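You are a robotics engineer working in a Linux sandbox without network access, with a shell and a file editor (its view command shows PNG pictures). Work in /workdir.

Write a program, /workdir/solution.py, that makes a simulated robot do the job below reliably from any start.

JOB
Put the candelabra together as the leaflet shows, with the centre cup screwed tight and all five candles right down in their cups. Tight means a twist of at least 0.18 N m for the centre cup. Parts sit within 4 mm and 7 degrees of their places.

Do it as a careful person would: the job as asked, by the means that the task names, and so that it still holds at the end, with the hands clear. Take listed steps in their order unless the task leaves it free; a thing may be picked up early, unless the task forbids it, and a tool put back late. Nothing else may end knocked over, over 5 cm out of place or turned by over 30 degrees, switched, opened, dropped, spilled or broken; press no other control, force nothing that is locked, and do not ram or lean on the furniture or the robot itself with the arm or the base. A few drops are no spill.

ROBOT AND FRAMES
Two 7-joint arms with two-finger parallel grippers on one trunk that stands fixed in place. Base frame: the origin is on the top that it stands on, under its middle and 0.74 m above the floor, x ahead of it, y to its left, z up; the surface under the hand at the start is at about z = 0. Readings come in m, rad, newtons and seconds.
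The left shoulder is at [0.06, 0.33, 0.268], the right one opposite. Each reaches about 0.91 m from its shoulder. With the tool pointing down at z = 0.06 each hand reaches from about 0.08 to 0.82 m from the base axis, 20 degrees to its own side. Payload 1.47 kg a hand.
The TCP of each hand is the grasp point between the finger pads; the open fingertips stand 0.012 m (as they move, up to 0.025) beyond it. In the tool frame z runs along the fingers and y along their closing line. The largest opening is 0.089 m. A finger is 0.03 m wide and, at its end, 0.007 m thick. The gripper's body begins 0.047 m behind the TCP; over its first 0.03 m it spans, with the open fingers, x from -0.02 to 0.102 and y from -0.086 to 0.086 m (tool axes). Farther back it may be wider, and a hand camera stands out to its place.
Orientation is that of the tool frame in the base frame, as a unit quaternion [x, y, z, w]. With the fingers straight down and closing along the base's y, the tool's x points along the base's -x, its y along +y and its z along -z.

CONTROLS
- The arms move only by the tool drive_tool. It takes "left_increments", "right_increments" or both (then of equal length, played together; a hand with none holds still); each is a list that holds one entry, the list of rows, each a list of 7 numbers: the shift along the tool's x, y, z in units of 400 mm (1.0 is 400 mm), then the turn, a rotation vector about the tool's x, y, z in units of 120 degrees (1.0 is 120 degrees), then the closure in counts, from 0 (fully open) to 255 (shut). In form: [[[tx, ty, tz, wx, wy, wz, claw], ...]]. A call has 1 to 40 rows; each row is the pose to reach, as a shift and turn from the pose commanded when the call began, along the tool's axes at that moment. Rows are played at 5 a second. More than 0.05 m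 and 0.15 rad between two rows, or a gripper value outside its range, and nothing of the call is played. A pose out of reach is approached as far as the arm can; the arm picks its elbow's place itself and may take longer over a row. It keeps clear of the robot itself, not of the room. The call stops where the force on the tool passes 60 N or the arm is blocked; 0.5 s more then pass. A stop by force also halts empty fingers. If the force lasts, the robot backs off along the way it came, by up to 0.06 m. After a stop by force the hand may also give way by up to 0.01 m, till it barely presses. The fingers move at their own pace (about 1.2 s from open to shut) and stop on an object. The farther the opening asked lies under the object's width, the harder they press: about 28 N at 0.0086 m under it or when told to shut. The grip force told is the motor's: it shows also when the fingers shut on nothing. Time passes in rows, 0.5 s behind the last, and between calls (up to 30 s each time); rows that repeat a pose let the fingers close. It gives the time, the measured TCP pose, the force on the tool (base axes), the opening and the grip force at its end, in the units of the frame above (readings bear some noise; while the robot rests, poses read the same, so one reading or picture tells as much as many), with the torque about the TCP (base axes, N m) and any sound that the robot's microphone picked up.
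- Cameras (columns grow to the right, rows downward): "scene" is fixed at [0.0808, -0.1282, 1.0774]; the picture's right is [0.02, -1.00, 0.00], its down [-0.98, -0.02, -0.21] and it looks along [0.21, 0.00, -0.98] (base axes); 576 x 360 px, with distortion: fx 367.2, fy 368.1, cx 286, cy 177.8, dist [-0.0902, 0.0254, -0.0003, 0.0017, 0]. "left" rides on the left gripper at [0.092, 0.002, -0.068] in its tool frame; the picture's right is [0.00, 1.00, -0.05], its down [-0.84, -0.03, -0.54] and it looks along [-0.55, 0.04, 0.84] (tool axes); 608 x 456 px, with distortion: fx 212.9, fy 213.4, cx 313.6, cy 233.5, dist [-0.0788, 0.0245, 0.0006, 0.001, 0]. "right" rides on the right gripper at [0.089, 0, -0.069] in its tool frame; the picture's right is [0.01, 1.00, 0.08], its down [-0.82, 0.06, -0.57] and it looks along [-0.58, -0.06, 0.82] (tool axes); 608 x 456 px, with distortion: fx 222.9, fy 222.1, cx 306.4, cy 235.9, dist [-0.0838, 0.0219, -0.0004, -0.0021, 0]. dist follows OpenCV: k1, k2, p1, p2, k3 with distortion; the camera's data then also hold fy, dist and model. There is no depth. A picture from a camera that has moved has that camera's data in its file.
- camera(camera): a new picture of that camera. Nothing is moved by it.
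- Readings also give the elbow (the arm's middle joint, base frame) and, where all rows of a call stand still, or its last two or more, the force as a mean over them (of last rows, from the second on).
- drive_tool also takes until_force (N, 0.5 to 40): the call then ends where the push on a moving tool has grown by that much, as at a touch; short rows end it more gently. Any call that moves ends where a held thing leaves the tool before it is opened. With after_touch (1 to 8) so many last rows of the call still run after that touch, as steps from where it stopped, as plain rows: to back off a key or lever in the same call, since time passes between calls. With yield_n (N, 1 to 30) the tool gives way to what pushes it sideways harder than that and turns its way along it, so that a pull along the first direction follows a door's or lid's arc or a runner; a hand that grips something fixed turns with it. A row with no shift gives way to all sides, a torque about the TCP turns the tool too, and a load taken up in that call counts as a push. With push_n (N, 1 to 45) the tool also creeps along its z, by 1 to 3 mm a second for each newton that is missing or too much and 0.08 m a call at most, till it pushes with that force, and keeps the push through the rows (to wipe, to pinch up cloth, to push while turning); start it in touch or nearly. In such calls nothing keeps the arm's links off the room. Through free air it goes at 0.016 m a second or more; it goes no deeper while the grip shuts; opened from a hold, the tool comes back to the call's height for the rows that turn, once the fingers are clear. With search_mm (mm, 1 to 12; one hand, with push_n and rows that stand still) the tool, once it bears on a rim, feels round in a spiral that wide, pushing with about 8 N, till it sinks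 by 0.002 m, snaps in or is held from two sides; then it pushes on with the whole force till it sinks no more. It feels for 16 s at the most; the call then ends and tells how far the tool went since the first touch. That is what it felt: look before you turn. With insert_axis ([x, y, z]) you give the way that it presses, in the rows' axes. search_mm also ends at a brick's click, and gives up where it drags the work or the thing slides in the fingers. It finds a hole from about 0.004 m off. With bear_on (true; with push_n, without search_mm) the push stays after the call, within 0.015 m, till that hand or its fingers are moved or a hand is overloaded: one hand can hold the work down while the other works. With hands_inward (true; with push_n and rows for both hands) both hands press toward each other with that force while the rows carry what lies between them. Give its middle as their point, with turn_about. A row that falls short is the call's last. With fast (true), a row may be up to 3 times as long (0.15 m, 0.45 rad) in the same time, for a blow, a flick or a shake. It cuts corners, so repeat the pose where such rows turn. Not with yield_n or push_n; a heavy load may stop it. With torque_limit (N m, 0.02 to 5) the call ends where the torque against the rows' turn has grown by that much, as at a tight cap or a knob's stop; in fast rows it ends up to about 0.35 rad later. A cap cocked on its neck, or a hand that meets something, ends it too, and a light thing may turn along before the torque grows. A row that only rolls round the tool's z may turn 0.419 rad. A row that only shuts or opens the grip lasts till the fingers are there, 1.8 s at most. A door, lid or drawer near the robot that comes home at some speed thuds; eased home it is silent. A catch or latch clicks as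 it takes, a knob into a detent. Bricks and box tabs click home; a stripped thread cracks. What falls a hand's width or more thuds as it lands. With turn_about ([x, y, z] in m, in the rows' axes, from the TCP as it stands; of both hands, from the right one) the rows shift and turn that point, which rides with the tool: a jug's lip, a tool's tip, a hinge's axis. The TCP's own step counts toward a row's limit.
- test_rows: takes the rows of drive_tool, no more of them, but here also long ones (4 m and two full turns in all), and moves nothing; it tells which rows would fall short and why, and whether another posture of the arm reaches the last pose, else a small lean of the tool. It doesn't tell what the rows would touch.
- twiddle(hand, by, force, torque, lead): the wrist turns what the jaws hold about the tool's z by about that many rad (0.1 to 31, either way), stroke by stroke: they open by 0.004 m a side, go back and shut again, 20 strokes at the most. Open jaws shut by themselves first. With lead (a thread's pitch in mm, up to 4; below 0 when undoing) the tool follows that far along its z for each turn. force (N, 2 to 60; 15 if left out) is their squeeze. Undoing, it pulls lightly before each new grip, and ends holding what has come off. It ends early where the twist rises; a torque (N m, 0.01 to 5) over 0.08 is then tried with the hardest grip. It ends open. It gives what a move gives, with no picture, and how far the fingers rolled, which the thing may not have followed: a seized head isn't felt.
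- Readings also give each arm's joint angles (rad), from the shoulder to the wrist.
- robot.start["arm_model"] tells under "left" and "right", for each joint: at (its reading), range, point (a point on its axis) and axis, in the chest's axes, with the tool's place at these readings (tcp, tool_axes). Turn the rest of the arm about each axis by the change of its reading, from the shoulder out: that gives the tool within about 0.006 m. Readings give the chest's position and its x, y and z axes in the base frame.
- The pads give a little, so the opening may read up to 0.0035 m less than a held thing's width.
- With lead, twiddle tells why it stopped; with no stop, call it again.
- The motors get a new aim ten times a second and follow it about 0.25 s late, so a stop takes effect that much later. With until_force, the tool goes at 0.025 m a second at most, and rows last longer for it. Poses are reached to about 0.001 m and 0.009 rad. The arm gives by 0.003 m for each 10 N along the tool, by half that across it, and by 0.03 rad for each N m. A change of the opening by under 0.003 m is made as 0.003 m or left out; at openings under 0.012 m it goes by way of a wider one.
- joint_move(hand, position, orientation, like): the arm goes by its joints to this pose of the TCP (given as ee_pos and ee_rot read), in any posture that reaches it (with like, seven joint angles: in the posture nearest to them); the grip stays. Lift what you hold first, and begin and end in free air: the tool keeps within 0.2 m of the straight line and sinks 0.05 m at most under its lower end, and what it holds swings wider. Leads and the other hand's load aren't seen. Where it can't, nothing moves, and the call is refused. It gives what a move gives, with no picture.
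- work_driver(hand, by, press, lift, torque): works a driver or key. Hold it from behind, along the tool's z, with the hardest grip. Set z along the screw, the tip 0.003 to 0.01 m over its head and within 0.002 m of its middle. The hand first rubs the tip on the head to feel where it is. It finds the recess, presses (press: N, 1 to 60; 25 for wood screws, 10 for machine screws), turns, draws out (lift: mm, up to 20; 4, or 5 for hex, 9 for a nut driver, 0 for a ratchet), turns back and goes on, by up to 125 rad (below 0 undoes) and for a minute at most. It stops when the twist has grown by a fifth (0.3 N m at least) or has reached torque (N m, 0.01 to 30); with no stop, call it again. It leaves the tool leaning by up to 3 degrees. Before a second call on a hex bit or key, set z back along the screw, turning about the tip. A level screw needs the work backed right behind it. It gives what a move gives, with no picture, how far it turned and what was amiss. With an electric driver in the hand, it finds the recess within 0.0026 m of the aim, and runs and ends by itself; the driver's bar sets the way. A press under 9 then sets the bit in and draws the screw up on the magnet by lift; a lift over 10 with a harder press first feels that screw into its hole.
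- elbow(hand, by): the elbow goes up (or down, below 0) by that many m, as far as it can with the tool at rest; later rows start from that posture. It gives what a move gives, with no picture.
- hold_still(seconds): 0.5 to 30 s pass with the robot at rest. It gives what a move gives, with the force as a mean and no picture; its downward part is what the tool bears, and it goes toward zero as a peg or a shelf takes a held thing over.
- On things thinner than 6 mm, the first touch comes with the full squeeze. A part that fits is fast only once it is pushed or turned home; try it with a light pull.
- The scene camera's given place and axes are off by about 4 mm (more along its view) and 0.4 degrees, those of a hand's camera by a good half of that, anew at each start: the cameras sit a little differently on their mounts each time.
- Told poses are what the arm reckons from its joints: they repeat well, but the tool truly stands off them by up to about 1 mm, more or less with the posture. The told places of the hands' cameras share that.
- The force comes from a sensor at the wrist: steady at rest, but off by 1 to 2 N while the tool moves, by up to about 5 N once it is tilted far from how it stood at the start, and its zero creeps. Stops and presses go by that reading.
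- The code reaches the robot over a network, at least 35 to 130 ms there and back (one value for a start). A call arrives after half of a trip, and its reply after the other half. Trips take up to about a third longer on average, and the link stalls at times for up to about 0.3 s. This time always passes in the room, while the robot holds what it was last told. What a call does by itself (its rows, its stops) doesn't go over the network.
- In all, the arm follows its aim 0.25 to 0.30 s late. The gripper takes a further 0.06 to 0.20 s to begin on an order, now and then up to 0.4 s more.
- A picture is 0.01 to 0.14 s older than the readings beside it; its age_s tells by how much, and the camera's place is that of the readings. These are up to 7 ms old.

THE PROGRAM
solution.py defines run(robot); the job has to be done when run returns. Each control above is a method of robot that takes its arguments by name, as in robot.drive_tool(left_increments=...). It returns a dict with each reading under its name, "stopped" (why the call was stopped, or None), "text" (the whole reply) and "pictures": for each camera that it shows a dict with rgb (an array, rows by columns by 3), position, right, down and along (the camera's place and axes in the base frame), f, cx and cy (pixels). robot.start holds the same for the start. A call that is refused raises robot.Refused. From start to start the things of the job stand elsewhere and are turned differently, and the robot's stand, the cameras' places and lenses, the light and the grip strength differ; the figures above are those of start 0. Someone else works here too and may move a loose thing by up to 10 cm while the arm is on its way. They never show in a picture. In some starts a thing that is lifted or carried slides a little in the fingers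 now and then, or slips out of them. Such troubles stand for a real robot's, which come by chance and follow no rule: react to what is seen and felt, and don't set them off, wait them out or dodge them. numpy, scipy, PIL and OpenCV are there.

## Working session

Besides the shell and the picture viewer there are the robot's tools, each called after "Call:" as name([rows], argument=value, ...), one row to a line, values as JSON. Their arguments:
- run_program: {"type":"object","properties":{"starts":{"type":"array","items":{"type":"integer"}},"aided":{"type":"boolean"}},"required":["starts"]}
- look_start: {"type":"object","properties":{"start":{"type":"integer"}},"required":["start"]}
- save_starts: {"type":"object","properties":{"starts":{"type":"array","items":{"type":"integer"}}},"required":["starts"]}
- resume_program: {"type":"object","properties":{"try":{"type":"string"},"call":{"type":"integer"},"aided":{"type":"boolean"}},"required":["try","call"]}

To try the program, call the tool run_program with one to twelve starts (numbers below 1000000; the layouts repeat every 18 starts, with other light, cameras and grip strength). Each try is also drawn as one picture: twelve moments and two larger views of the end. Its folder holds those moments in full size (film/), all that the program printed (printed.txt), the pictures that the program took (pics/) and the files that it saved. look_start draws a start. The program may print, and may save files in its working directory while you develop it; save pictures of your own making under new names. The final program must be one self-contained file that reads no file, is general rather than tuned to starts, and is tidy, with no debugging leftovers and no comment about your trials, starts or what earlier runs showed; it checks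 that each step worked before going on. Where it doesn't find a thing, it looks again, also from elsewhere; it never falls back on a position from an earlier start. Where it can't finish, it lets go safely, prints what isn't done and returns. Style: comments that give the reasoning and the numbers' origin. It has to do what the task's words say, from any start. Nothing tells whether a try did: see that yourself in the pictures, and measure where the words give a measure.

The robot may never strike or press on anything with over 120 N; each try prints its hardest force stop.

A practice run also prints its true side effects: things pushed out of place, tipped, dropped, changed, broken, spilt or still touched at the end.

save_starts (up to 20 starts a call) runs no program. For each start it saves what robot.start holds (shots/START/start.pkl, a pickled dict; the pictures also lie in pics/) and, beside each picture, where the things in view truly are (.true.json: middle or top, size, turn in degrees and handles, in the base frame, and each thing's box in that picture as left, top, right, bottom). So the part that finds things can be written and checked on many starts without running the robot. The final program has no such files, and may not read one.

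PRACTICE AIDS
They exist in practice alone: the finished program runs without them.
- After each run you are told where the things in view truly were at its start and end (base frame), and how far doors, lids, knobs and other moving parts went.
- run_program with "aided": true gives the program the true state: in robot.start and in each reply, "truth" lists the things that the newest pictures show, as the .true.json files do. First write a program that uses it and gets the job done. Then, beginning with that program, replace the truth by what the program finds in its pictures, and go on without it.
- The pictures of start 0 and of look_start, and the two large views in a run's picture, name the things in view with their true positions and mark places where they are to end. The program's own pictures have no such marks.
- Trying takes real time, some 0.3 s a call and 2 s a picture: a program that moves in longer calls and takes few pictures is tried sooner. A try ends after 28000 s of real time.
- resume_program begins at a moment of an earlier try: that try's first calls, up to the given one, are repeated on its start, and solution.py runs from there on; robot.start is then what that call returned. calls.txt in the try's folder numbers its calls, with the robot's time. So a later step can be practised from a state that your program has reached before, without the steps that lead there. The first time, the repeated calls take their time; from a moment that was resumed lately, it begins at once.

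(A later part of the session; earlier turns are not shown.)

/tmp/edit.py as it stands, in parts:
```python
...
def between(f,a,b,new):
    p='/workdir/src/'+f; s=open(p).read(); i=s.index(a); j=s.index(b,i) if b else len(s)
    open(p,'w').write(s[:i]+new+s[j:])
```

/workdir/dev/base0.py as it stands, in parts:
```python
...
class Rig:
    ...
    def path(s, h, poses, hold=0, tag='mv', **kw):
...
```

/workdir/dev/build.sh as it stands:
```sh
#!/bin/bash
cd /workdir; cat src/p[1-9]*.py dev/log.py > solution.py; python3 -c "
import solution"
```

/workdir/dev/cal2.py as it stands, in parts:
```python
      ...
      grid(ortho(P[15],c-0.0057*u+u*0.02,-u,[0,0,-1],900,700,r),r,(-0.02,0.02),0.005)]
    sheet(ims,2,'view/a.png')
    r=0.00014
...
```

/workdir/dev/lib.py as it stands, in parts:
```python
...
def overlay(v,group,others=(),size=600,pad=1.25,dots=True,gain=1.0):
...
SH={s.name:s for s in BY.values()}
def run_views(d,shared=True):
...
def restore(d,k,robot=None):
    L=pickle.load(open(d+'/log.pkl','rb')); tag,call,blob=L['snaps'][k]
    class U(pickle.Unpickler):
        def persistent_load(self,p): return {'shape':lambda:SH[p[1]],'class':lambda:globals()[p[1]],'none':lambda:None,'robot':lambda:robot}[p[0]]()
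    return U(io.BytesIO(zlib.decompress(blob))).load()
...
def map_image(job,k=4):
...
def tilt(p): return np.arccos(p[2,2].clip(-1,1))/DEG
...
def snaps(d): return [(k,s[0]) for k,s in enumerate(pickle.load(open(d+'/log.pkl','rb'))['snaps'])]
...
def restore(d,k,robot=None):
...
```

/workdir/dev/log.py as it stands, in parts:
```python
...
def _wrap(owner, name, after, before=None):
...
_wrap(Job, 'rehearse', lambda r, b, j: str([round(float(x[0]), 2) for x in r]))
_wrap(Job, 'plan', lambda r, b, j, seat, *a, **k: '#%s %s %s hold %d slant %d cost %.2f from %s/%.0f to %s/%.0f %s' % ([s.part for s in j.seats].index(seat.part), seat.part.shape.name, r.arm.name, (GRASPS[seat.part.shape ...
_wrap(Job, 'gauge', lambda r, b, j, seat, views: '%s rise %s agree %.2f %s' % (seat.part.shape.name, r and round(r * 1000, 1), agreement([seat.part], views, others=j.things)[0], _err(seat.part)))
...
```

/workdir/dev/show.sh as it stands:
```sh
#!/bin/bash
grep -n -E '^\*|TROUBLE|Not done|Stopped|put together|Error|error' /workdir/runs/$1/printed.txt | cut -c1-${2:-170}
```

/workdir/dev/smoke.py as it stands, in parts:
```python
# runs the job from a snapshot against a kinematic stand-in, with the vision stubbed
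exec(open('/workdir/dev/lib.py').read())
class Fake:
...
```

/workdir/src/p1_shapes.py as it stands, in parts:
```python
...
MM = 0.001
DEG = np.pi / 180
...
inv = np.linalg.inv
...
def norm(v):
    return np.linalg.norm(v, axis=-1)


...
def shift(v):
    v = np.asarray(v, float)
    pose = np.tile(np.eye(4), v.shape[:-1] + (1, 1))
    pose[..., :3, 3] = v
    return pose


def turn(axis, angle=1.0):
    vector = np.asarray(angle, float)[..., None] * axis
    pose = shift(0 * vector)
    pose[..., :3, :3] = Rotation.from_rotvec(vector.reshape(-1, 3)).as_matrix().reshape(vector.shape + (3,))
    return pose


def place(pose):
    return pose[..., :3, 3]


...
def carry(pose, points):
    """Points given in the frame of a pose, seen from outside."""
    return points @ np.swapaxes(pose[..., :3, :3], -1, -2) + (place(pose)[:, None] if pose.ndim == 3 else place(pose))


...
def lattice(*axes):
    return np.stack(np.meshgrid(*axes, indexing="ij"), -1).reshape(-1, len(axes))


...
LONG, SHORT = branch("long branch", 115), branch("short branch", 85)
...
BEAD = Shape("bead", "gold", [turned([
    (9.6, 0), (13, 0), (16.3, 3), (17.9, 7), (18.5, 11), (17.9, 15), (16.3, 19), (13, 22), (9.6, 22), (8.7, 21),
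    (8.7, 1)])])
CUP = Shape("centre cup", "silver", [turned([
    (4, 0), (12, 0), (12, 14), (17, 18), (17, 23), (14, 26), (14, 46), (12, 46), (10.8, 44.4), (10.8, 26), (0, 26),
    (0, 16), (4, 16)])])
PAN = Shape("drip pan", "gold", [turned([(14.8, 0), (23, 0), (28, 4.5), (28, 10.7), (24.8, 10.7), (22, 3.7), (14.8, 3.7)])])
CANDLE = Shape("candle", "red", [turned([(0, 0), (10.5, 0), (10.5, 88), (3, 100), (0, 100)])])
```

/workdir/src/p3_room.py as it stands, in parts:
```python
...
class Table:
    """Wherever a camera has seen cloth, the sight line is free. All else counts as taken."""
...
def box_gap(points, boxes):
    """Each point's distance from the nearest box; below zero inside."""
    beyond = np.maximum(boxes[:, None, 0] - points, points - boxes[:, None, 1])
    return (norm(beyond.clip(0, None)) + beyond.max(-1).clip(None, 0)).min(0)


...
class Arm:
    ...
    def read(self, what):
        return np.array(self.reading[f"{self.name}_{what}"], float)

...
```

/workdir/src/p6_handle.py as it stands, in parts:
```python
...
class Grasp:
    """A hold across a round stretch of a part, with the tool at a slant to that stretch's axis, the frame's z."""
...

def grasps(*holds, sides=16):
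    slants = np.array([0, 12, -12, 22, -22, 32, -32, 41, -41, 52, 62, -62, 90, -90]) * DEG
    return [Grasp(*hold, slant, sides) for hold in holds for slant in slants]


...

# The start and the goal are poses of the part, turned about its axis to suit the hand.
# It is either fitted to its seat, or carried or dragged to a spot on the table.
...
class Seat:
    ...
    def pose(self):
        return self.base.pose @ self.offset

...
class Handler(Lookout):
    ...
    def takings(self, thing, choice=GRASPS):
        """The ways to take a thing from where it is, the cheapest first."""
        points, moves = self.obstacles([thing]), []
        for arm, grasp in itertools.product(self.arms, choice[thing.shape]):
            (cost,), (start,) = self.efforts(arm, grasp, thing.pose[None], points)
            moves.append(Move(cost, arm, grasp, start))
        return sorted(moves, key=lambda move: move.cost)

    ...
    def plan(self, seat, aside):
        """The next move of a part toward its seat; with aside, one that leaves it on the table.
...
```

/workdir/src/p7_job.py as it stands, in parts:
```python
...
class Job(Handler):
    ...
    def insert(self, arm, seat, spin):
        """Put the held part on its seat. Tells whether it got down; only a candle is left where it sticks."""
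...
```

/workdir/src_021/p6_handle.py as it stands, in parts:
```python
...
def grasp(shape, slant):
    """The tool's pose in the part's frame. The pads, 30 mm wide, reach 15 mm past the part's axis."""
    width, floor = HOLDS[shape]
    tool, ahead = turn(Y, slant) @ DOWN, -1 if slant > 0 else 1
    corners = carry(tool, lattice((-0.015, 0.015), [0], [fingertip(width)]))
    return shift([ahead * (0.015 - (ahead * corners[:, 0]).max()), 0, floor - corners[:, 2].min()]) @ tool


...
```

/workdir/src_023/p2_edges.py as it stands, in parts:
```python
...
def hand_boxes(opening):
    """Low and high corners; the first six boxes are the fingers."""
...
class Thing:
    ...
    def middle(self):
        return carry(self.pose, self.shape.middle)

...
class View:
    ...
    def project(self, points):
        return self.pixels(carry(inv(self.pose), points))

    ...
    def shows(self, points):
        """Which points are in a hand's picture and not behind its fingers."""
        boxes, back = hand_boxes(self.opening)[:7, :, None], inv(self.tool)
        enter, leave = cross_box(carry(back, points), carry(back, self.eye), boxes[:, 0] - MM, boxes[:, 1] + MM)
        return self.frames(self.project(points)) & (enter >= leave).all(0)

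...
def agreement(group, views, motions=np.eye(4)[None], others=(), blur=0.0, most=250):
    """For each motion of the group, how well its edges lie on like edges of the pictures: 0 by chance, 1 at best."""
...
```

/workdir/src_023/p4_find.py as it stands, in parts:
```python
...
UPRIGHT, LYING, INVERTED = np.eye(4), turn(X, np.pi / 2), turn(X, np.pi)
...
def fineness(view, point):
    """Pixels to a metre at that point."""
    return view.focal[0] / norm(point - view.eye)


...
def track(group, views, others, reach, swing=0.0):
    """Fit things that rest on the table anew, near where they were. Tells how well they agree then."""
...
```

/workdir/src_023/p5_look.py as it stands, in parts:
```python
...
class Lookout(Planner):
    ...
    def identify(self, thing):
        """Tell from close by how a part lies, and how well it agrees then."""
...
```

```bash
cd /workdir && cat > /tmp/e.py <<'E'
import sys; sys.path.insert(0,'dev')
from edit import *
f='p6_handle.py'
between(f,'def grasps(','# The start and the goal','''def grasps(shape, sides, *holds):
    """The holds at all slants at which the hand's body and camera stay clear of the part."""
    slants = np.array([0, 12, -12, 22, -22, 32, -32, 41, -41, 52, 62, -62, 90, -90]) * DEG
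    return [grasp for grasp in (Grasp(*hold, slant, sides) for hold in holds for slant in slants)
            if box_gap(carry(inv(grasp.tool), shape.cloud), hand_boxes(grasp.width)[6:]).min() > 3 * MM]


# Each hold gives its frame, its width, and the height in that frame down to which the fingers reach: just clear of the
# table, of a collar or bow, or of the candles next door. A part's first grasp is the one by which it is fitted.
GRASPS = {LONG: grasps(LONG, 2, (UPRIGHT, 0.032, 0.003)),
          SHORT: grasps(SHORT, 2, (UPRIGHT, 0.032, 0.003)),
          BEAD: grasps(BEAD, 16, (UPRIGHT, 0.037, 0.003)),
          PAN: grasps(PAN, 16, (UPRIGHT, 0.055, 0.002), (INVERTED, 0.055, -0.009)),
          CUP: grasps(CUP, 16, (UPRIGHT, 0.0285, 0.028), (INVERTED, 0.034, -0.028)),
          CANDLE: grasps(CANDLE, 16, (UPRIGHT, 0.021, 0.058), (INVERTED, 0.021, -0.04))}
# With the jaws closing along a branch, a fallen one can be rolled back up.
BY_SOCKET = {shape: grasps(shape, 1, *((shift(x * X) @ turn(Z, roll * DEG), 0.028, floor)
                                       for x, roll in lattice((-arm, arm), (-90, 90))))
             for shape, arm, floor in ((LONG, 0.115, 0.022), (SHORT, 0.085, 0.029))}

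''')
import re
s=open('dev/log.py').read()
i=s.index("_wrap(Job, 'plan'"); j=s.index('\n',i)
s=s[:i]+'''_wrap(Job, 'plan', lambda r, b, j, seat, *a, **k: '#%s %s %s slant %.0f cost %.2f from %s/%.0f to %s/%.0f %s' % ([s.part for s in j.seats].index(seat.part), seat.part.shape.name, r.arm.name, np.arctan2(r.grasp.tool[2, 0], -r.grasp.tool[2, 2]) / DEG, r.cost, place(r.start), np.arccos(r.start[2, 2].clip(-1, 1)) / DEG, place(r.goal), np.arccos(r.goal[2, 2].clip(-1, 1)) / DEG, r.kind))'''+s[j:]
open('dev/log.py','w').write(s)
open('dev/lib.py','a').write('''
def slant(g): return round(np.arctan2(g.tool[2,0],-g.tool[2,2])/DEG)
def say(r,shape=None):
    return '%s slant %d cost %.2f from %s/%.0f to %s/%.0f %s'%(r.arm.name,slant(r.grasp),r.cost,place(r.start),tilt(r.start),place(r.goal) if r.goal is not None else '',tilt(r.goal) if r.goal is not None else 0,r.kind or '')
''')
E
python3 /tmp/e.py; cat > /tmp/a.py <<'E'
exec(open('dev/lib.py').read())
for s,g in list(GRASPS.items())+list(BY_SOCKET.items()): print(s.name,[slant(x) for x in g])
for d in sorted(glob.glob('runs/02[013]_start*')):
    ks=[k for k,t in snaps(d) if t=='advance']
    if not ks: continue
    job,seat=restore(d,ks[0]); job.mishaps=0
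    try: print(d,say(job.plan(seat,False)))
    except NoWay as e: print(d,e)
E
python3 /tmp/a.py
```

```text
long branch [0, 12, -12, 22, -22, 32, 41]
short branch [0, 12, -12, 22, -22, 32, -32, 41]
bead [0, 12, -12, 22, -22, 32, -32, 41, -41, 52, 62, -62, 90, -90]
drip pan [0, 12, -12, 22, -22, 32, -32, 41, -41, 52, 62, -62, 90, -90, 180, -168, 168, -158, 158, -148, 148, -139, 139, -128, -118, 118, -90, 90]
centre cup [0, 12, -12, 22, -22, 32, -32, 41, -41, 52, 62, -62, 90, -90, 180, -168, 168, -158, 158, -148, 148, -139, 139, -128, -118, 118, -90, 90]
candle [0, 12, -12, 22, -22, 32, -32, 41, -41, 52, 62, -62, 90, -90, 180, -168, 168, -158, 158, -148, 148, -139, 139, -128, -118, 118, -90, 90]
long branch [0, 12, -12, 22, -22, 32, -32, 41, -41, 52, 62, -62, 90, -90, 0, 12, -12, 22, -22, 32, -32, 41, -41, 52, 62, -62, 90, -90, 0, 12, -12, 22, -22, 32, -32, 41, -41, 52, 62, -62, 90, -90, 0, 12, -12, 22, -22, 32, -32, 41, -41, 52, 62, -62, 90, -90]
short branch [0, 12, -12, 22, -22, 32, -32, 41, -41, 52, 62, -62, 90, -90, 0, 12, -12, 22, -22, 32, -32, 41, -41, 52, 62, -62, 90, -90, 0, 12, -12, 22, -22, 32, -32, 41, -41, 52, 62, -62, 90, -90, 0, 12, -12, 22, -22, 32, -32, 41, -41, 52, 62, -62, 90, -90]
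runs/020_start1 right slant -22 cost 1.57 from [ 0.41  0.36 -0.01]/0 to [ 0.5  -0.28 -0.01]/0 carry
runs/020_start4 left slant 0 cost 0.29 from [ 0.54  0.1  -0.  ]/0 to [0.44 0.13 0.09]/0 fit
runs/021_start0 neither hand gets at the long branch
runs/021_start10 left slant 0 cost 0.86 from [ 0.55  0.27 -0.  ]/0 to [0.37 0.2  0.09]/0 fit
runs/021_start11 right slant 0 cost 0.15 from [ 0.54  0.14 -0.  ]/0 to [0.34 0.09 0.09]/0 fit
runs/021_start12 left slant 0 cost 0.21 from [ 0.63  0.25 -0.  ]/0 to [0.41 0.15 0.09]/0 fit
runs/021_start13 left slant 0 cost 0.42 from [ 0.61  0.24 -0.  ]/0 to [0.4  0.17 0.09]/0 fit
runs/021_start2 left slant 0 cost 0.41 from [ 0.69  0.24 -0.  ]/0 to [0.41 0.17 0.09]/0 fit
runs/021_start5 left slant 0 cost 0.74 from [ 0.6   0.16 -0.01]/0 to [0.32 0.07 0.09]/0 fit
runs/021_start6 neither hand gets at the long branch
runs/021_start7 right slant 0 cost 0.49 from [ 0.47  0.22 -0.  ]/0 to [0.3  0.18 0.09]/0 fit
runs/021_start8 left slant 0 cost 0.16 from [ 0.48  0.19 -0.  ]/0 to [ 0.39 -0.15  0.09]/0 fit
runs/021_start9 right slant 0 cost 0.11 from [ 0.47 -0.05 -0.01]/0 to [0.35 0.12 0.09]/0 fit
runs/023_start1 right slant 22 cost 1.76 from [ 0.41  0.36 -0.01]/0 to [ 0.5  -0.28 -0.01]/0 carry
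runs/023_start12 left slant 0 cost 0.21 from [ 0.63  0.25 -0.  ]/0 to [0.41 0.15 0.09]/0 fit
runs/023_start15 left slant 0 cost 0.29 from [ 0.59  0.23 -0.01]/0 to [0.38 0.1  0.09]/0 fit
runs/023_start16 left slant 0 cost 0.60 from [ 0.44  0.07 -0.01]/0 to [ 0.34 -0.15  0.09]/0 fit
runs/023_start17 left slant 0 cost 1.52 from [ 0.67  0.18 -0.01]/0 to [0.45 0.13 0.09]/0 fit
runs/023_start18 neither hand gets at the long branch
runs/023_start2 left slant 0 cost 0.41 from [ 0.69  0.24 -0.  ]/0 to [0.41 0.17 0.09]/0 fit
runs/023_start3 left slant -12 cost 2.11 from [ 0.46 -0.06 -0.  ]/0 to [ 0.42  0.   -0.  ]/0 carry
runs/023_start4 left slant 0 cost 0.29 from [ 0.54  0.1  -0.  ]/0 to [0.44 0.13 0.09]/0 fit
runs/023_start6 left slant 0 cost 0.98 from [ 0.67  0.14 -0.01]/0 to [0.39 0.09 0.09]/0 fit
```

```bash
cd /workdir && dev/show.sh 023_start4 150 | grep -n -A22 "DROP centre" | head -40; dev/show.sh 023_start26 150 | grep -A16 "DROP centre" | head -30; cat dev/test_find.py dev/test_id.py
```

```text
67:322:* DROP centre cup [0.29 0.12 0.26] foot [0.44 0.13 0.08]
68-324:  TROUBLE the centre cup slipped out of the right hand [snap 11]
69-325:* ==== recover centre cup after call 258 [snap 12]
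70-333:* track foot 0.56 err [0.5 0.2 0.4] yaw 0.5 tilt 0.0/0 (0.2s)
71-346:* candidates centre cup [0.22, 0.16, 0.16, 0.16] (2.1s)
72-347:* identify centre cup 0.00 err [-271.4 -463.     0.4] tilt 90.0/90 (0.3s)
73-354:* identify centre cup 0.12 err [ -89.8 -625.     0.4] tilt 90.0/90 (5.1s)
74-369:* identify centre cup 0.21 err [  97.4 -652.2    6.4] tilt 73.4/90 (3.4s)
75-376:* identify centre cup 0.06 err [  97.5 -654.6    0.4] tilt 90.0/90 (4.9s)
76-420:* candidates centre cup [0.17, 0.18, 0.15, 0.13] (6.6s)
77-432:* identify centre cup 0.16 err [ -91.9 -641.1    6.9] tilt 0.0/90 (7.4s)
78-445:* identify centre cup 0.19 err [-108.8 -220.     0.4] tilt 90.0/90 (8.3s)
79-456:* identify centre cup 0.24 err [   3.5 -142.1    0.4] tilt 90.0/90 (6.8s)
80-472:* identify centre cup 0.15 err [ 10.5 -15.1   0.4] tilt 90.0/90 (6.5s)
81-515:* candidates centre cup [0.18, 0.18, 0.16, 0.18] (6.4s)
82-532:* identify centre cup 0.14 err [ 10.9 -13.7   0.4] tilt 90.0/90 (7.0s)
83-542:* identify centre cup 0.13 err [ -68.7 -101.1    0.4] tilt 90.0/90 (6.0s)
84-553:* identify centre cup 0.24 err [ -78.6 -226.2    0.4] tilt 90.0/90 (6.3s)
85-568:* identify centre cup 0.19 err [ 337.4 -149.2    0.4] tilt 90.0/90 (6.6s)
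86-619:* candidates centre cup [0.22, 0.19, 0.16, 0.13] (6.6s)
87-628:* identify centre cup 0.18 err [ -94.  -222.8    0.4] tilt 90.0/90 (6.2s)
88-636:* identify centre cup 0.18 err [-109.5 -220.3    0.4] tilt 90.0/90 (6.4s)
89-643:* identify centre cup 0.12 err [ -42.3 -194.9    0.4] tilt 90.0/90 (6.2s)
120:* DROP centre cup [ 0.43 -0.28  0.27] foot [ 0.39 -0.16  0.08]
122:  TROUBLE the centre cup slipped out of the left hand [snap 1]
123:* ==== recover centre cup after call 102 [snap 2]
129:* track foot 0.61 err [-0.6  0.4  0.5] yaw -1.4 tilt 0.0/0 (0.1s)
141:* candidates centre cup [0.27, 0.32, 0.17, 0.17] (3.0s)
150:* identify centre cup 0.32 err [-172.7  713.8   24.6] tilt 7.5/79 (2.8s)
151:* find centre cup err [-172.7  713.8   24.6] tilt 7.5/79 (6.0s)
152:* ==== set_aside centre cup after call 126 [snap 3]
153:* plan #3 centre cup right hold 0 slant 52 cost 2.44 from [0.13 0.27 0.01]/8 to [ 0.22  0.08 -0.  ]/0 final False (2.0s)
158:* track centre cup 0.25 err [-167.5  710.9   24.6] tilt 7.5/79 (0.1s)
159:  TROUBLE the centre cup is not where it was [snap 4]
160:* ==== recover centre cup after call 130 [snap 5]
168:* track foot 0.60 err [-1.1  0.2  0.5] yaw -1.4 tilt 0.0/0 (0.1s)
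179:* candidates centre cup [0.25, 0.22, 0.2, 0.19] (2.0s)
189:* identify centre cup 0.27 err [-95.3  74.9  -2.9] tilt 86.8/79 (7.0s)
190:* identify centre cup 0.00 err [-178.   729.5   -0.5] tilt 90.0/79 (0.4s)
202:* identify centre cup 0.15 err [261.5 794.4  -0.5] tilt 90.0/79 (7.2s)
exec(open('/workdir/dev/lib.py').read())
for d in sys.argv[1:]:
    V,M,L=run_views(d,True); V=[v for v in V[:24] if v.truth]
    tr=[x for x in all_truth(V) if x['name'] in BY]
    T=Table(); T.level=true_level(tr)
    for v in V: T.carve(v)
    known=[]; s=d[-11:]
    for shape,n in {FOOT:1,**KIT}.items():
        if shape in (FOOT,LONG): plan=Plan(T,V,known)
        c=[c for c in candidates(shape,plan,V,known) if not hugs(c[1],known)]; out=''
        for sc,t in c[:n+2]:
            ok=any(BY[x['name']] is shape and norm((t.middle-x['centre'])[:2])<0.008 for x in tr)
            if hugs(t,known): continue
            out+=(' %d' if ok else ' (%d)')%(100*sc)
            if ok: known.append(t); T.claim(t)
        s+=' |'+shape.name[:3]+out+('' if sum(t.shape is shape for t in known)==n else ' MISS')
    print(s,flush=True)
# replays every identify of logged runs with the present code
exec(open('/workdir/dev/lib.py').read())
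import re
for d in sys.argv[1:]:
    V,M,L=run_views(d,False); last=[]; n=0
    for l in open(d+'/printed.txt'):
        m=re.search(r'\] look (\d+)',l)
        if m: last.append(int(m[1]))
        if l.startswith('* identify'):
            vs=[V[i] for i in last[-3:]]; e=vs[-1].entry
            things=[Thing(SH[a],p) for a,p,_ in e['things']]; t=things[-1]
            tr=[x for v in vs for x in v.truth or [] if BY.get(x['name']) is t.shape and norm((t.middle-x['centre'])[:2])<0.03]
            if not tr:
                n+=1
                if n>5: continue
            j=Job.__new__(Job); j.things=things; j.table=Table(); j.table.level=e['level']; j.circle=lambda *a:vs
            t0=time.time(); s=j.identify(t)
            print(d[-7:],last[-1],'OLD',' '.join(l.split()[2:])[:22],'NEW %.2f tilt %.0f low %.1f'%(s,tilt(t.pose),(carry(t.pose,t.shape.points)[:,2].min()-e['level'])*1000),('true tilt %d err %s'%(tr[0]['tilt'],((t.middle-tr[0]['centre'])*1000).round(1))) if tr else 'FALSE','%.0fs'%(time.time()-t0),flush=True)
        if l.startswith('*'): last=last[-3:]
```

```bash
cd /workdir && cat > /tmp/a.py <<'E'
exec(open('dev/lib.py').read())
rows=[]
for d,first in (('runs/023_start4',70),('runs/023_start26',36),('runs/023_start14',36)):
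    V,M,L=run_views(d,False)
    c=[]
    for v in V[first:]:
        for x in v.truth or []:
            if x['name']=='centre cup' and x['tilt']>45:
                p=np.array(x['centre']); 
                if v.shows(p[None])[0]: c.append((norm(v.eye-p),v,p,x))
    c.sort(key=lambda a:a[0]); print(d,len(c),c[0][3],L['views'][-1]['level'])
    ims=[]
    for dist,v,p,x in c[:3]+c[len(c)//3::len(c)//8][:3]:
        uv=v.project(p); k=200/(0.11*fineness(v,p))
        im=cv2.warpAffine(v.rgb,np.array([[k,0,100-k*uv[0]],[0,k,100-k*uv[1]]]),(200,200),flags=cv2.INTER_CUBIC)
        cv2.putText(im,'%d %.2f'%(v.index,dist),(2,12),0,0.4,(255,255,0)); ims.append(im)
    rows.append(np.hstack(ims))
cv2.imwrite('view/a.png',np.vstack(rows)[:,:,::-1])
E
python3 /tmp/a.py
```

```text
runs/023_start4 57 {'name': 'centre cup', 'centre': [0.273, 0.19, 0.016], 'size': [0.034, 0.034, 0.046], 'yaw': 66.0, 'tilt': 90, 'foot_top_z': [-0.003, 0.036]} -0.0005586398650021529
runs/023_start26 118 {'name': 'centre cup', 'centre': [0.306, -0.443, 0.013], 'size': [0.034, 0.034, 0.046], 'yaw': -92.0, 'tilt': 79, 'foot_top_z': [-0.01, 0.037]} -0.00445863986500214
runs/023_start14 105 {'name': 'centre cup', 'centre': [0.191, -0.162, 0.007], 'size': [0.034, 0.034, 0.046], 'yaw': 73.0, 'tilt': 90, 'foot_top_z': [-0.01, 0.024]} -0.00965863986500215
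```

View /workdir/view/a.png

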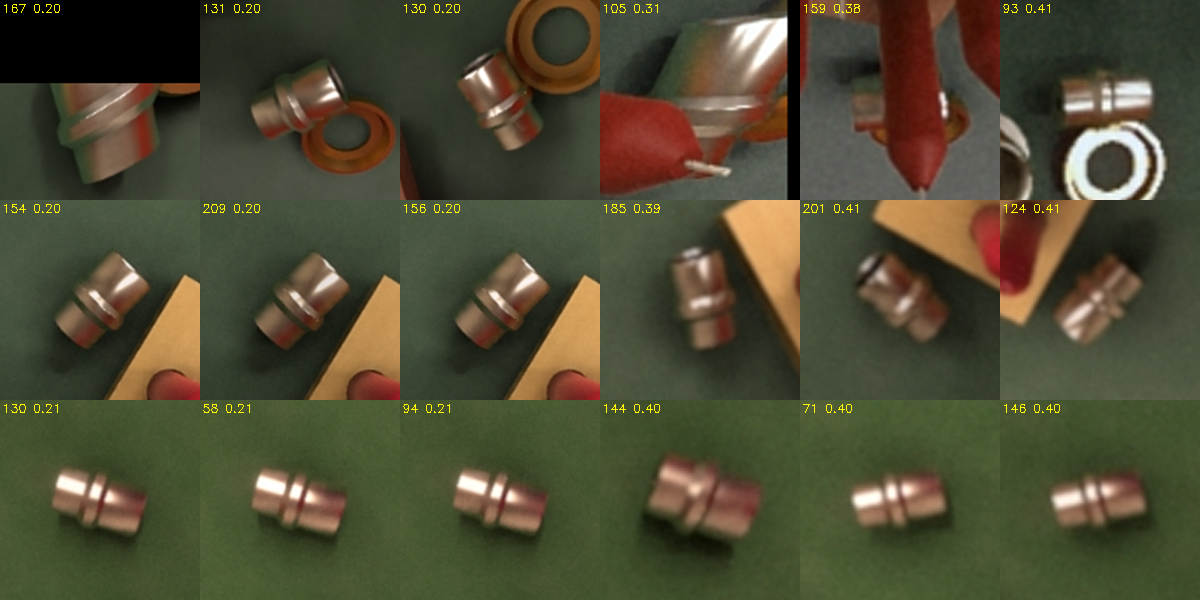

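```bash
cd /workdir && cat > /tmp/a.py <<'E'
exec(open('dev/lib.py').read())
rows=[]
for d,ix in (('runs/023_start4',[129,130,131]),('runs/023_start26',[154,155,156]),('runs/023_start14',[57,58,59])):
    V,M,L=run_views(d,False); vs=[V[i] for i in ix]; e=vs[-1].entry
    x=[x for v in vs for x in v.truth if x['name']=='centre cup'][0]
    things=[Thing(SH[a],p) for a,p,_ in e['things']]; print([ (t.shape.name,(t.middle-x['centre'])*1000,tilt(t.pose)) for t in things[-1:]],[round(norm(v.eye-x['centre']),2) for v in vs])
    best=[]
    for yaw in np.arange(0,360,5):
        t=Thing(CUP,shift(x['centre'])@turn(Z,yaw*DEG)@turn(X,x['tilt']*DEG)@shift(-CUP.middle))
        best.append((agreement([t],vs)[0],yaw,t))
    s,yaw,t=max(best,key=lambda b:b[0]); print(d,s,yaw,track([t],vs,[],0.003,3*DEG),[agreement([t],[v])[0].round(2) for v in vs])
    for blur in (0,1,2,3): print(blur,agreement([t],vs,shift(np.arange(0,12)[:,None]*MM*X),blur=blur))
    rows.append(np.hstack([overlay(v,[t],size=330) for v in vs]))
cv2.imwrite('view/a.png',np.vstack(rows)[:,:,::-1])
E
python3 /tmp/a.py
```

```text
[('centre cup', array([11.  , -4.  ,  6.94]), np.float64(0.0))] [np.float64(0.21), np.float64(0.2), np.float64(0.2)]
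runs/023_start4 0.44020017574011133 245 0.4451198645857679 [np.float64(0.33), np.float64(0.5), np.float64(0.49)]
0 [ 0.45  0.34  0.2   0.12  0.12  0.11  0.08  0.01 -0.   -0.01 -0.03 -0.06]
1 [ 0.37  0.31  0.21  0.15  0.12  0.1   0.07  0.03  0.   -0.02 -0.04 -0.06]
2 [ 0.28  0.25  0.21  0.16  0.12  0.09  0.06  0.03 -0.   -0.03 -0.05 -0.07]
3 [ 0.22  0.2   0.18  0.15  0.11  0.08  0.05  0.02 -0.01 -0.03 -0.05 -0.06]
[('centre cup', array([-1.  ,  2.  , -0.46]), np.float64(89.99999999999999))] [np.float64(0.2), np.float64(0.2), np.float64(0.2)]
runs/023_start26 0.44561234574415187 320 0.519443434545441 [np.float64(0.51), np.float64(0.53), np.float64(0.52)]
0 [ 0.52  0.43  0.23  0.04 -0.02  0.01  0.03 -0.   -0.06 -0.08 -0.09 -0.09]
1 [ 0.44  0.37  0.23  0.1   0.02  0.01  0.01 -0.01 -0.05 -0.07 -0.08 -0.08]
2 [ 0.31  0.28  0.22  0.14  0.08  0.04  0.01 -0.02 -0.04 -0.06 -0.06 -0.07]
3 [ 0.23  0.22  0.19  0.14  0.1   0.06  0.02 -0.   -0.03 -0.04 -0.06 -0.07]
[('centre cup', array([-0.12, -0.04,  0.34]), np.float64(90.0))] [np.float64(0.21), np.float64(0.21), np.float64(0.51)]
runs/023_start14 0.34085656732434405 165 0.32917208861467473 [np.float64(0.42), np.float64(0.4), np.float64(0.16)]
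0 [0.33 0.31 0.27 0.23 0.18 0.1  0.07 0.05 0.03 0.03 0.03 0.03]
1 [0.26 0.25 0.22 0.19 0.16 0.12 0.09 0.07 0.05 0.04 0.04 0.03]
2 [0.17 0.17 0.16 0.14 0.13 0.11 0.09 0.07 0.06 0.05 0.04 0.03]
3 [0.11 0.11 0.11 0.1  0.09 0.08 0.07 0.06 0.05 0.04 0.03 0.02]
```

View /workdir/view/a.png

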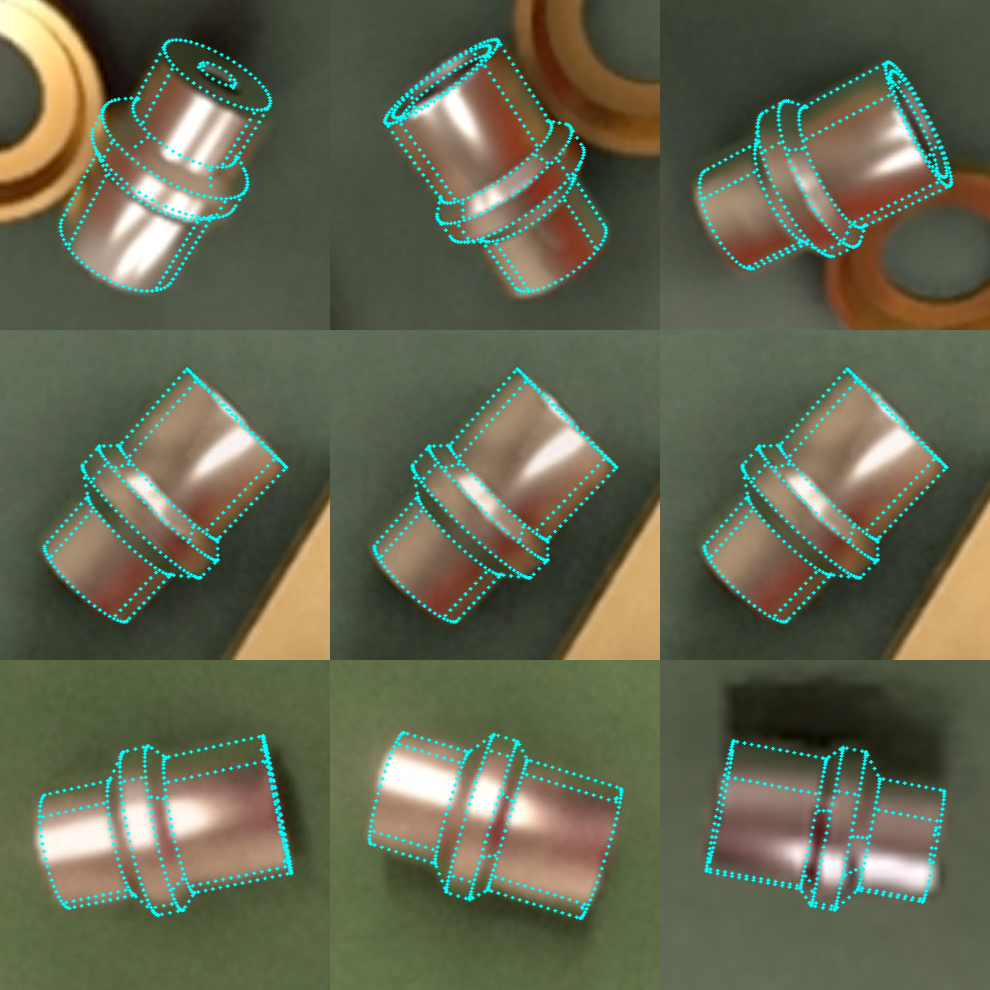

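```bash
cd /workdir && dev/show.sh 023_start26 130 | grep -v "no free way\|track foot\|====" | sed -n '30,75p' | cut -d: -f2- ; cat > /tmp/a.py <<'E'
exec(open('dev/lib.py').read())
d,ix='runs/023_start4',[129,130,131]
V,M,L=run_views(d,False); vs=[V[i] for i in ix]; e=vs[-1].entry
x=[x for v in vs for x in v.truth if x['name']=='centre cup'][0]
things=[Thing(SH[a],p) for a,p,_ in e['things']]; t=things[-1]
for p in things:
    if p.shape is PAN: print(p.middle,[ (p.middle-y['centre'])*1000 for y in vs[0].truth if y['name']=='drip pan' and norm(p.middle-y['centre'])<0.05])
j=Job.__new__(Job); j.things=things; j.table=Table([X]); j.table.level=e['level']; j.circle=lambda *a:vs
_p=pierces
def pierces(g,o):
    r=_p(g,o); print(round(agreement([g],vs,others=o)[0],2),(g.middle-x['centre'])*1000,round(tilt(g.pose)),r); return r
j.identify(t)
E
python3 /tmp/a.py
```

```text
* identify centre cup 0.15 err [261.5 794.4  -0.5] tilt 90.0/79 (7.2s)
* identify centre cup 0.00 err [-176.5  719.     6. ] tilt 0.0/79 (0.4s)
* candidates centre cup [0.2, 0.17, 0.18, 0.16] (6.6s)
* identify centre cup 0.00 err [-187.   719.    -0.5] tilt 90.0/79 (0.4s)
* identify centre cup 0.37 err [-166.1  718.1    9.1] tilt 35.9/79 (6.6s)
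* find centre cup err [-166.1  718.1    9.1] tilt 35.9/79 (14.3s)
* plan #3 centre cup right hold 0 slant -12 cost 1.67 from [0.13 0.28 0.  ]/36 to [ 0.22  0.08 -0.  ]/0 final False (1.6s)
* track centre cup 0.09 err [-157.9  734.7    9.1] tilt 35.9/79 (0.1s)
  TROUBLE the centre cup is not where it was [snap 7]
* candidates centre cup [0.29, 0.26, 0.2, 0.2] (2.2s)
* identify centre cup 0.00 err [-180.3  164.4   -0.5] tilt 90.0/79 (0.5s)
* identify centre cup 0.10 err [-95.8  66.5  -0.5] tilt 90.0/79 (6.2s)
* identify centre cup 0.19 err [-184.   172.    -0.5] tilt 90.0/79 (6.1s)
  TROUBLE the left arm refused a move: it found no way there; nothing moved [snap 9]
  TROUBLE the right arm refused a move: it found no way there; nothing moved [snap 10]
  TROUBLE the right arm refused a move: it found no way there; nothing moved [snap 11]
  TROUBLE the left arm refused a move: it found no way there; nothing moved [snap 12]
  TROUBLE the right arm refused a move: it found no way there; nothing moved [snap 13]
  TROUBLE the right arm refused a move: it found no way there; nothing moved [snap 14]
  TROUBLE the left arm refused a move: it found no way there; nothing moved [snap 15]
  TROUBLE the left arm refused a move: it found no way there; nothing moved [snap 16]
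* identify centre cup 0.21 err [-125.2   78.2   -0.5] tilt 90.0/79 (11.2s)
* candidates centre cup [0.29, 0.24, 0.19, 0.17] (6.6s)
* identify centre cup 0.41 err [-0.2  2.  -0.5] tilt 90.0/79 (6.5s)
* find centre cup err [-0.2  2.  -0.5] tilt 90.0/79 (13.8s)
  TROUBLE neither hand gets at the centre cup [snap 18]
* candidates centre cup [0.26, 0.25, 0.24, 0.24] (2.2s)
* identify centre cup 0.40 err [-0.5  2.1 -0.5] tilt 90.0/79 (6.1s)
* find centre cup err [-0.5  2.1 -0.5] tilt 90.0/79 (8.6s)
  TROUBLE neither hand gets at the centre cup [snap 21]
* candidates centre cup [0.3, 0.23, 0.2, 0.18] (2.2s)
* identify centre cup 0.05 err [ 34.8 516.4  -0.5] tilt 90.0/79 (5.2s)
* identify centre cup 0.00 err [-201.3  360.5    6. ] tilt 0.0/79 (2.7s)
* identify centre cup 0.44 err [-0.1  2.  -0.5] tilt 90.0/79 (4.9s)
* find centre cup err [-0.1  2.  -0.5] tilt 90.0/79 (15.3s)
  TROUBLE neither hand gets at the centre cup [snap 24]
* candidates centre cup [0.31, 0.26, 0.25, 0.25] (2.4s)
* identify centre cup 0.41 err [-0.   2.3 -0.5] tilt 90.0/79 (6.2s)
* find centre cup err [-0.   2.3 -0.5] tilt 90.0/79 (8.9s)
  TROUBLE neither hand gets at the centre cup [snap 27]
* candidates centre cup [0.29, 0.29, 0.25, 0.25] (2.3s)
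* identify centre cup 0.15 err [ 42.3 522.4  33.5] tilt 33.3/79 (5.7s)
* identify centre cup 0.43 err [ 0.3  2.2 -0.5] tilt 90.0/79 (5.6s)
* find centre cup err [ 0.3  2.2 -0.5] tilt 90.0/79 (13.8s)
  TROUBLE neither hand gets at the centre cup [snap 30]
* candidates centre cup [0.3, 0.29, 0.25, 0.21] (2.0s)
[0.28 0.22 0.  ] [array([ -3.27, -10.  ,  -0.06])]
[0.55 0.4  0.  ] [array([ 0.  ,  0.31, -0.06])]
[0.52 0.22 0.  ] [array([-1.  , -1.  , -0.06])]
[0.67 0.27 0.  ] [array([ 1.19, -0.41, -0.06])]
0.13 [15.33 -5.75  6.94] 0 False
0.12 [13.95 -4.19  5.94] 180 True
0.16 [-6.55 11.12  0.44] 90 True
0.28 [ 5.31 -2.68  0.44] 90 True
0.29 [ 2.78 -2.19  1.51] 101 True
0.14 [ 10.91 -13.69   0.44] 90 False
0.14 [  7.82 -11.16  13.6 ] 100 False
0.12 [  9.51 -13.85   0.44] 90 False
0.18 [  8.62 -12.96   5.89] 98 False
0.45 [-0.12  0.21  0.44] 90 True
0.46 [-0.02  0.34  1.04] 91 True
0.21 [-0.04 -0.83  0.44] 90 True
0.45 [-0.02  0.4   1.16] 91 True
```

```bash
cd /workdir && cat > /tmp/a.py <<'E'
exec(open('dev/lib.py').read())
ims=[]
for d,k in (('runs/023_start26',18),('runs/023_start1',41),('runs/023_start18',33),('runs/023_start15',27)):
    job,loc=restore(d,k); seat=loc['seat']; job.mishaps=0; p=seat.part
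    print(d,snaps(d)[k],p.middle,tilt(p.pose),p.pose[:3,2])
    for m in job.takings(p)[:6]: print('   ',say(m))
    try: print(say(job.plan(seat,False)))
    except NoWay as e: print(e)
    im=map_image(job,12); c=(int((job.table.ys[-1]-p.middle[1])*1200),int((job.table.xs[-1]-p.middle[0])*1200))
    ims.append(im[c[1]-250:c[1]+250,c[0]-250:c[0]+250])
cv2.imwrite('view/a.png',np.vstack([np.hstack(ims[:2]),np.hstack(ims[2:])]))
E
python3 /tmp/a.py
```

```text
runs/023_start26 (18, 'neither hand gets at the centre cup') [ 0.31 -0.44  0.01] 89.99999999999999 [-0.65 -0.76  0.  ]
    right slant 139 cost 11.01 from [ 0.32 -0.42  0.01]/90 to /0 
    right slant 148 cost 11.05 from [ 0.32 -0.42  0.01]/90 to /0 
    right slant -128 cost 11.31 from [ 0.32 -0.42  0.01]/90 to /0 
    right slant 118 cost 11.39 from [ 0.32 -0.42  0.01]/90 to /0 
    right slant -118 cost 11.39 from [ 0.32 -0.42  0.01]/90 to /0 
    right slant -32 cost 11.90 from [ 0.32 -0.42  0.01]/90 to /0 
neither hand gets at the centre cup
runs/023_start1 (41, 'neither hand gets at the candle') [0.51 0.26 0.  ] 89.99999999999999 [-0.53  0.85  0.  ]
    left slant -32 cost 11.53 from [0.54 0.22 0.  ]/90 to /0 
    left slant -41 cost 11.66 from [0.54 0.22 0.  ]/90 to /0 
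    left slant -62 cost 11.68 from [0.54 0.22 0.  ]/90 to /0 
    left slant 62 cost 11.68 from [0.54 0.22 0.  ]/90 to /0 
    left slant 148 cost 12.11 from [0.54 0.22 0.  ]/90 to /0 
    left slant 52 cost 12.17 from [0.54 0.22 0.  ]/90 to /0 
neither hand gets at the candle
runs/023_start18 (33, 'neither hand gets at the drip pan') [ 0.21 -0.23  0.01] 0.0 [ 0. -0.  1.]
    left slant 0 cost 10.38 from [ 0.21 -0.23 -0.  ]/0 to /0 
    left slant -22 cost 10.55 from [ 0.21 -0.23 -0.  ]/0 to /0 
    left slant 22 cost 10.62 from [ 0.21 -0.23 -0.  ]/0 to /0 
    left slant 32 cost 10.62 from [ 0.21 -0.23 -0.  ]/0 to /0 
    left slant -32 cost 10.70 from [ 0.21 -0.23 -0.  ]/0 to /0 
    right slant 62 cost 10.71 from [ 0.21 -0.23 -0.  ]/0 to /0 
neither hand gets at the drip pan
runs/023_start15 (27, 'neither hand gets at the candle') [0.28 0.7  0.05] 70.49756365491058 [0.65 0.68 0.33]
    left slant 62 cost 15.60 from [0.25 0.66 0.04]/70 to /0 
    left slant -62 cost 15.70 from [0.25 0.66 0.04]/70 to /0 
    left slant 52 cost 16.92 from [0.25 0.66 0.04]/70 to /0 
    left slant 180 cost 18.16 from [0.25 0.66 0.04]/70 to /0 
    left slant 0 cost 18.17 from [0.25 0.66 0.04]/70 to /0 
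    left slant 168 cost 18.24 from [0.25 0.66 0.04]/70 to /0 
neither hand gets at the candle
```

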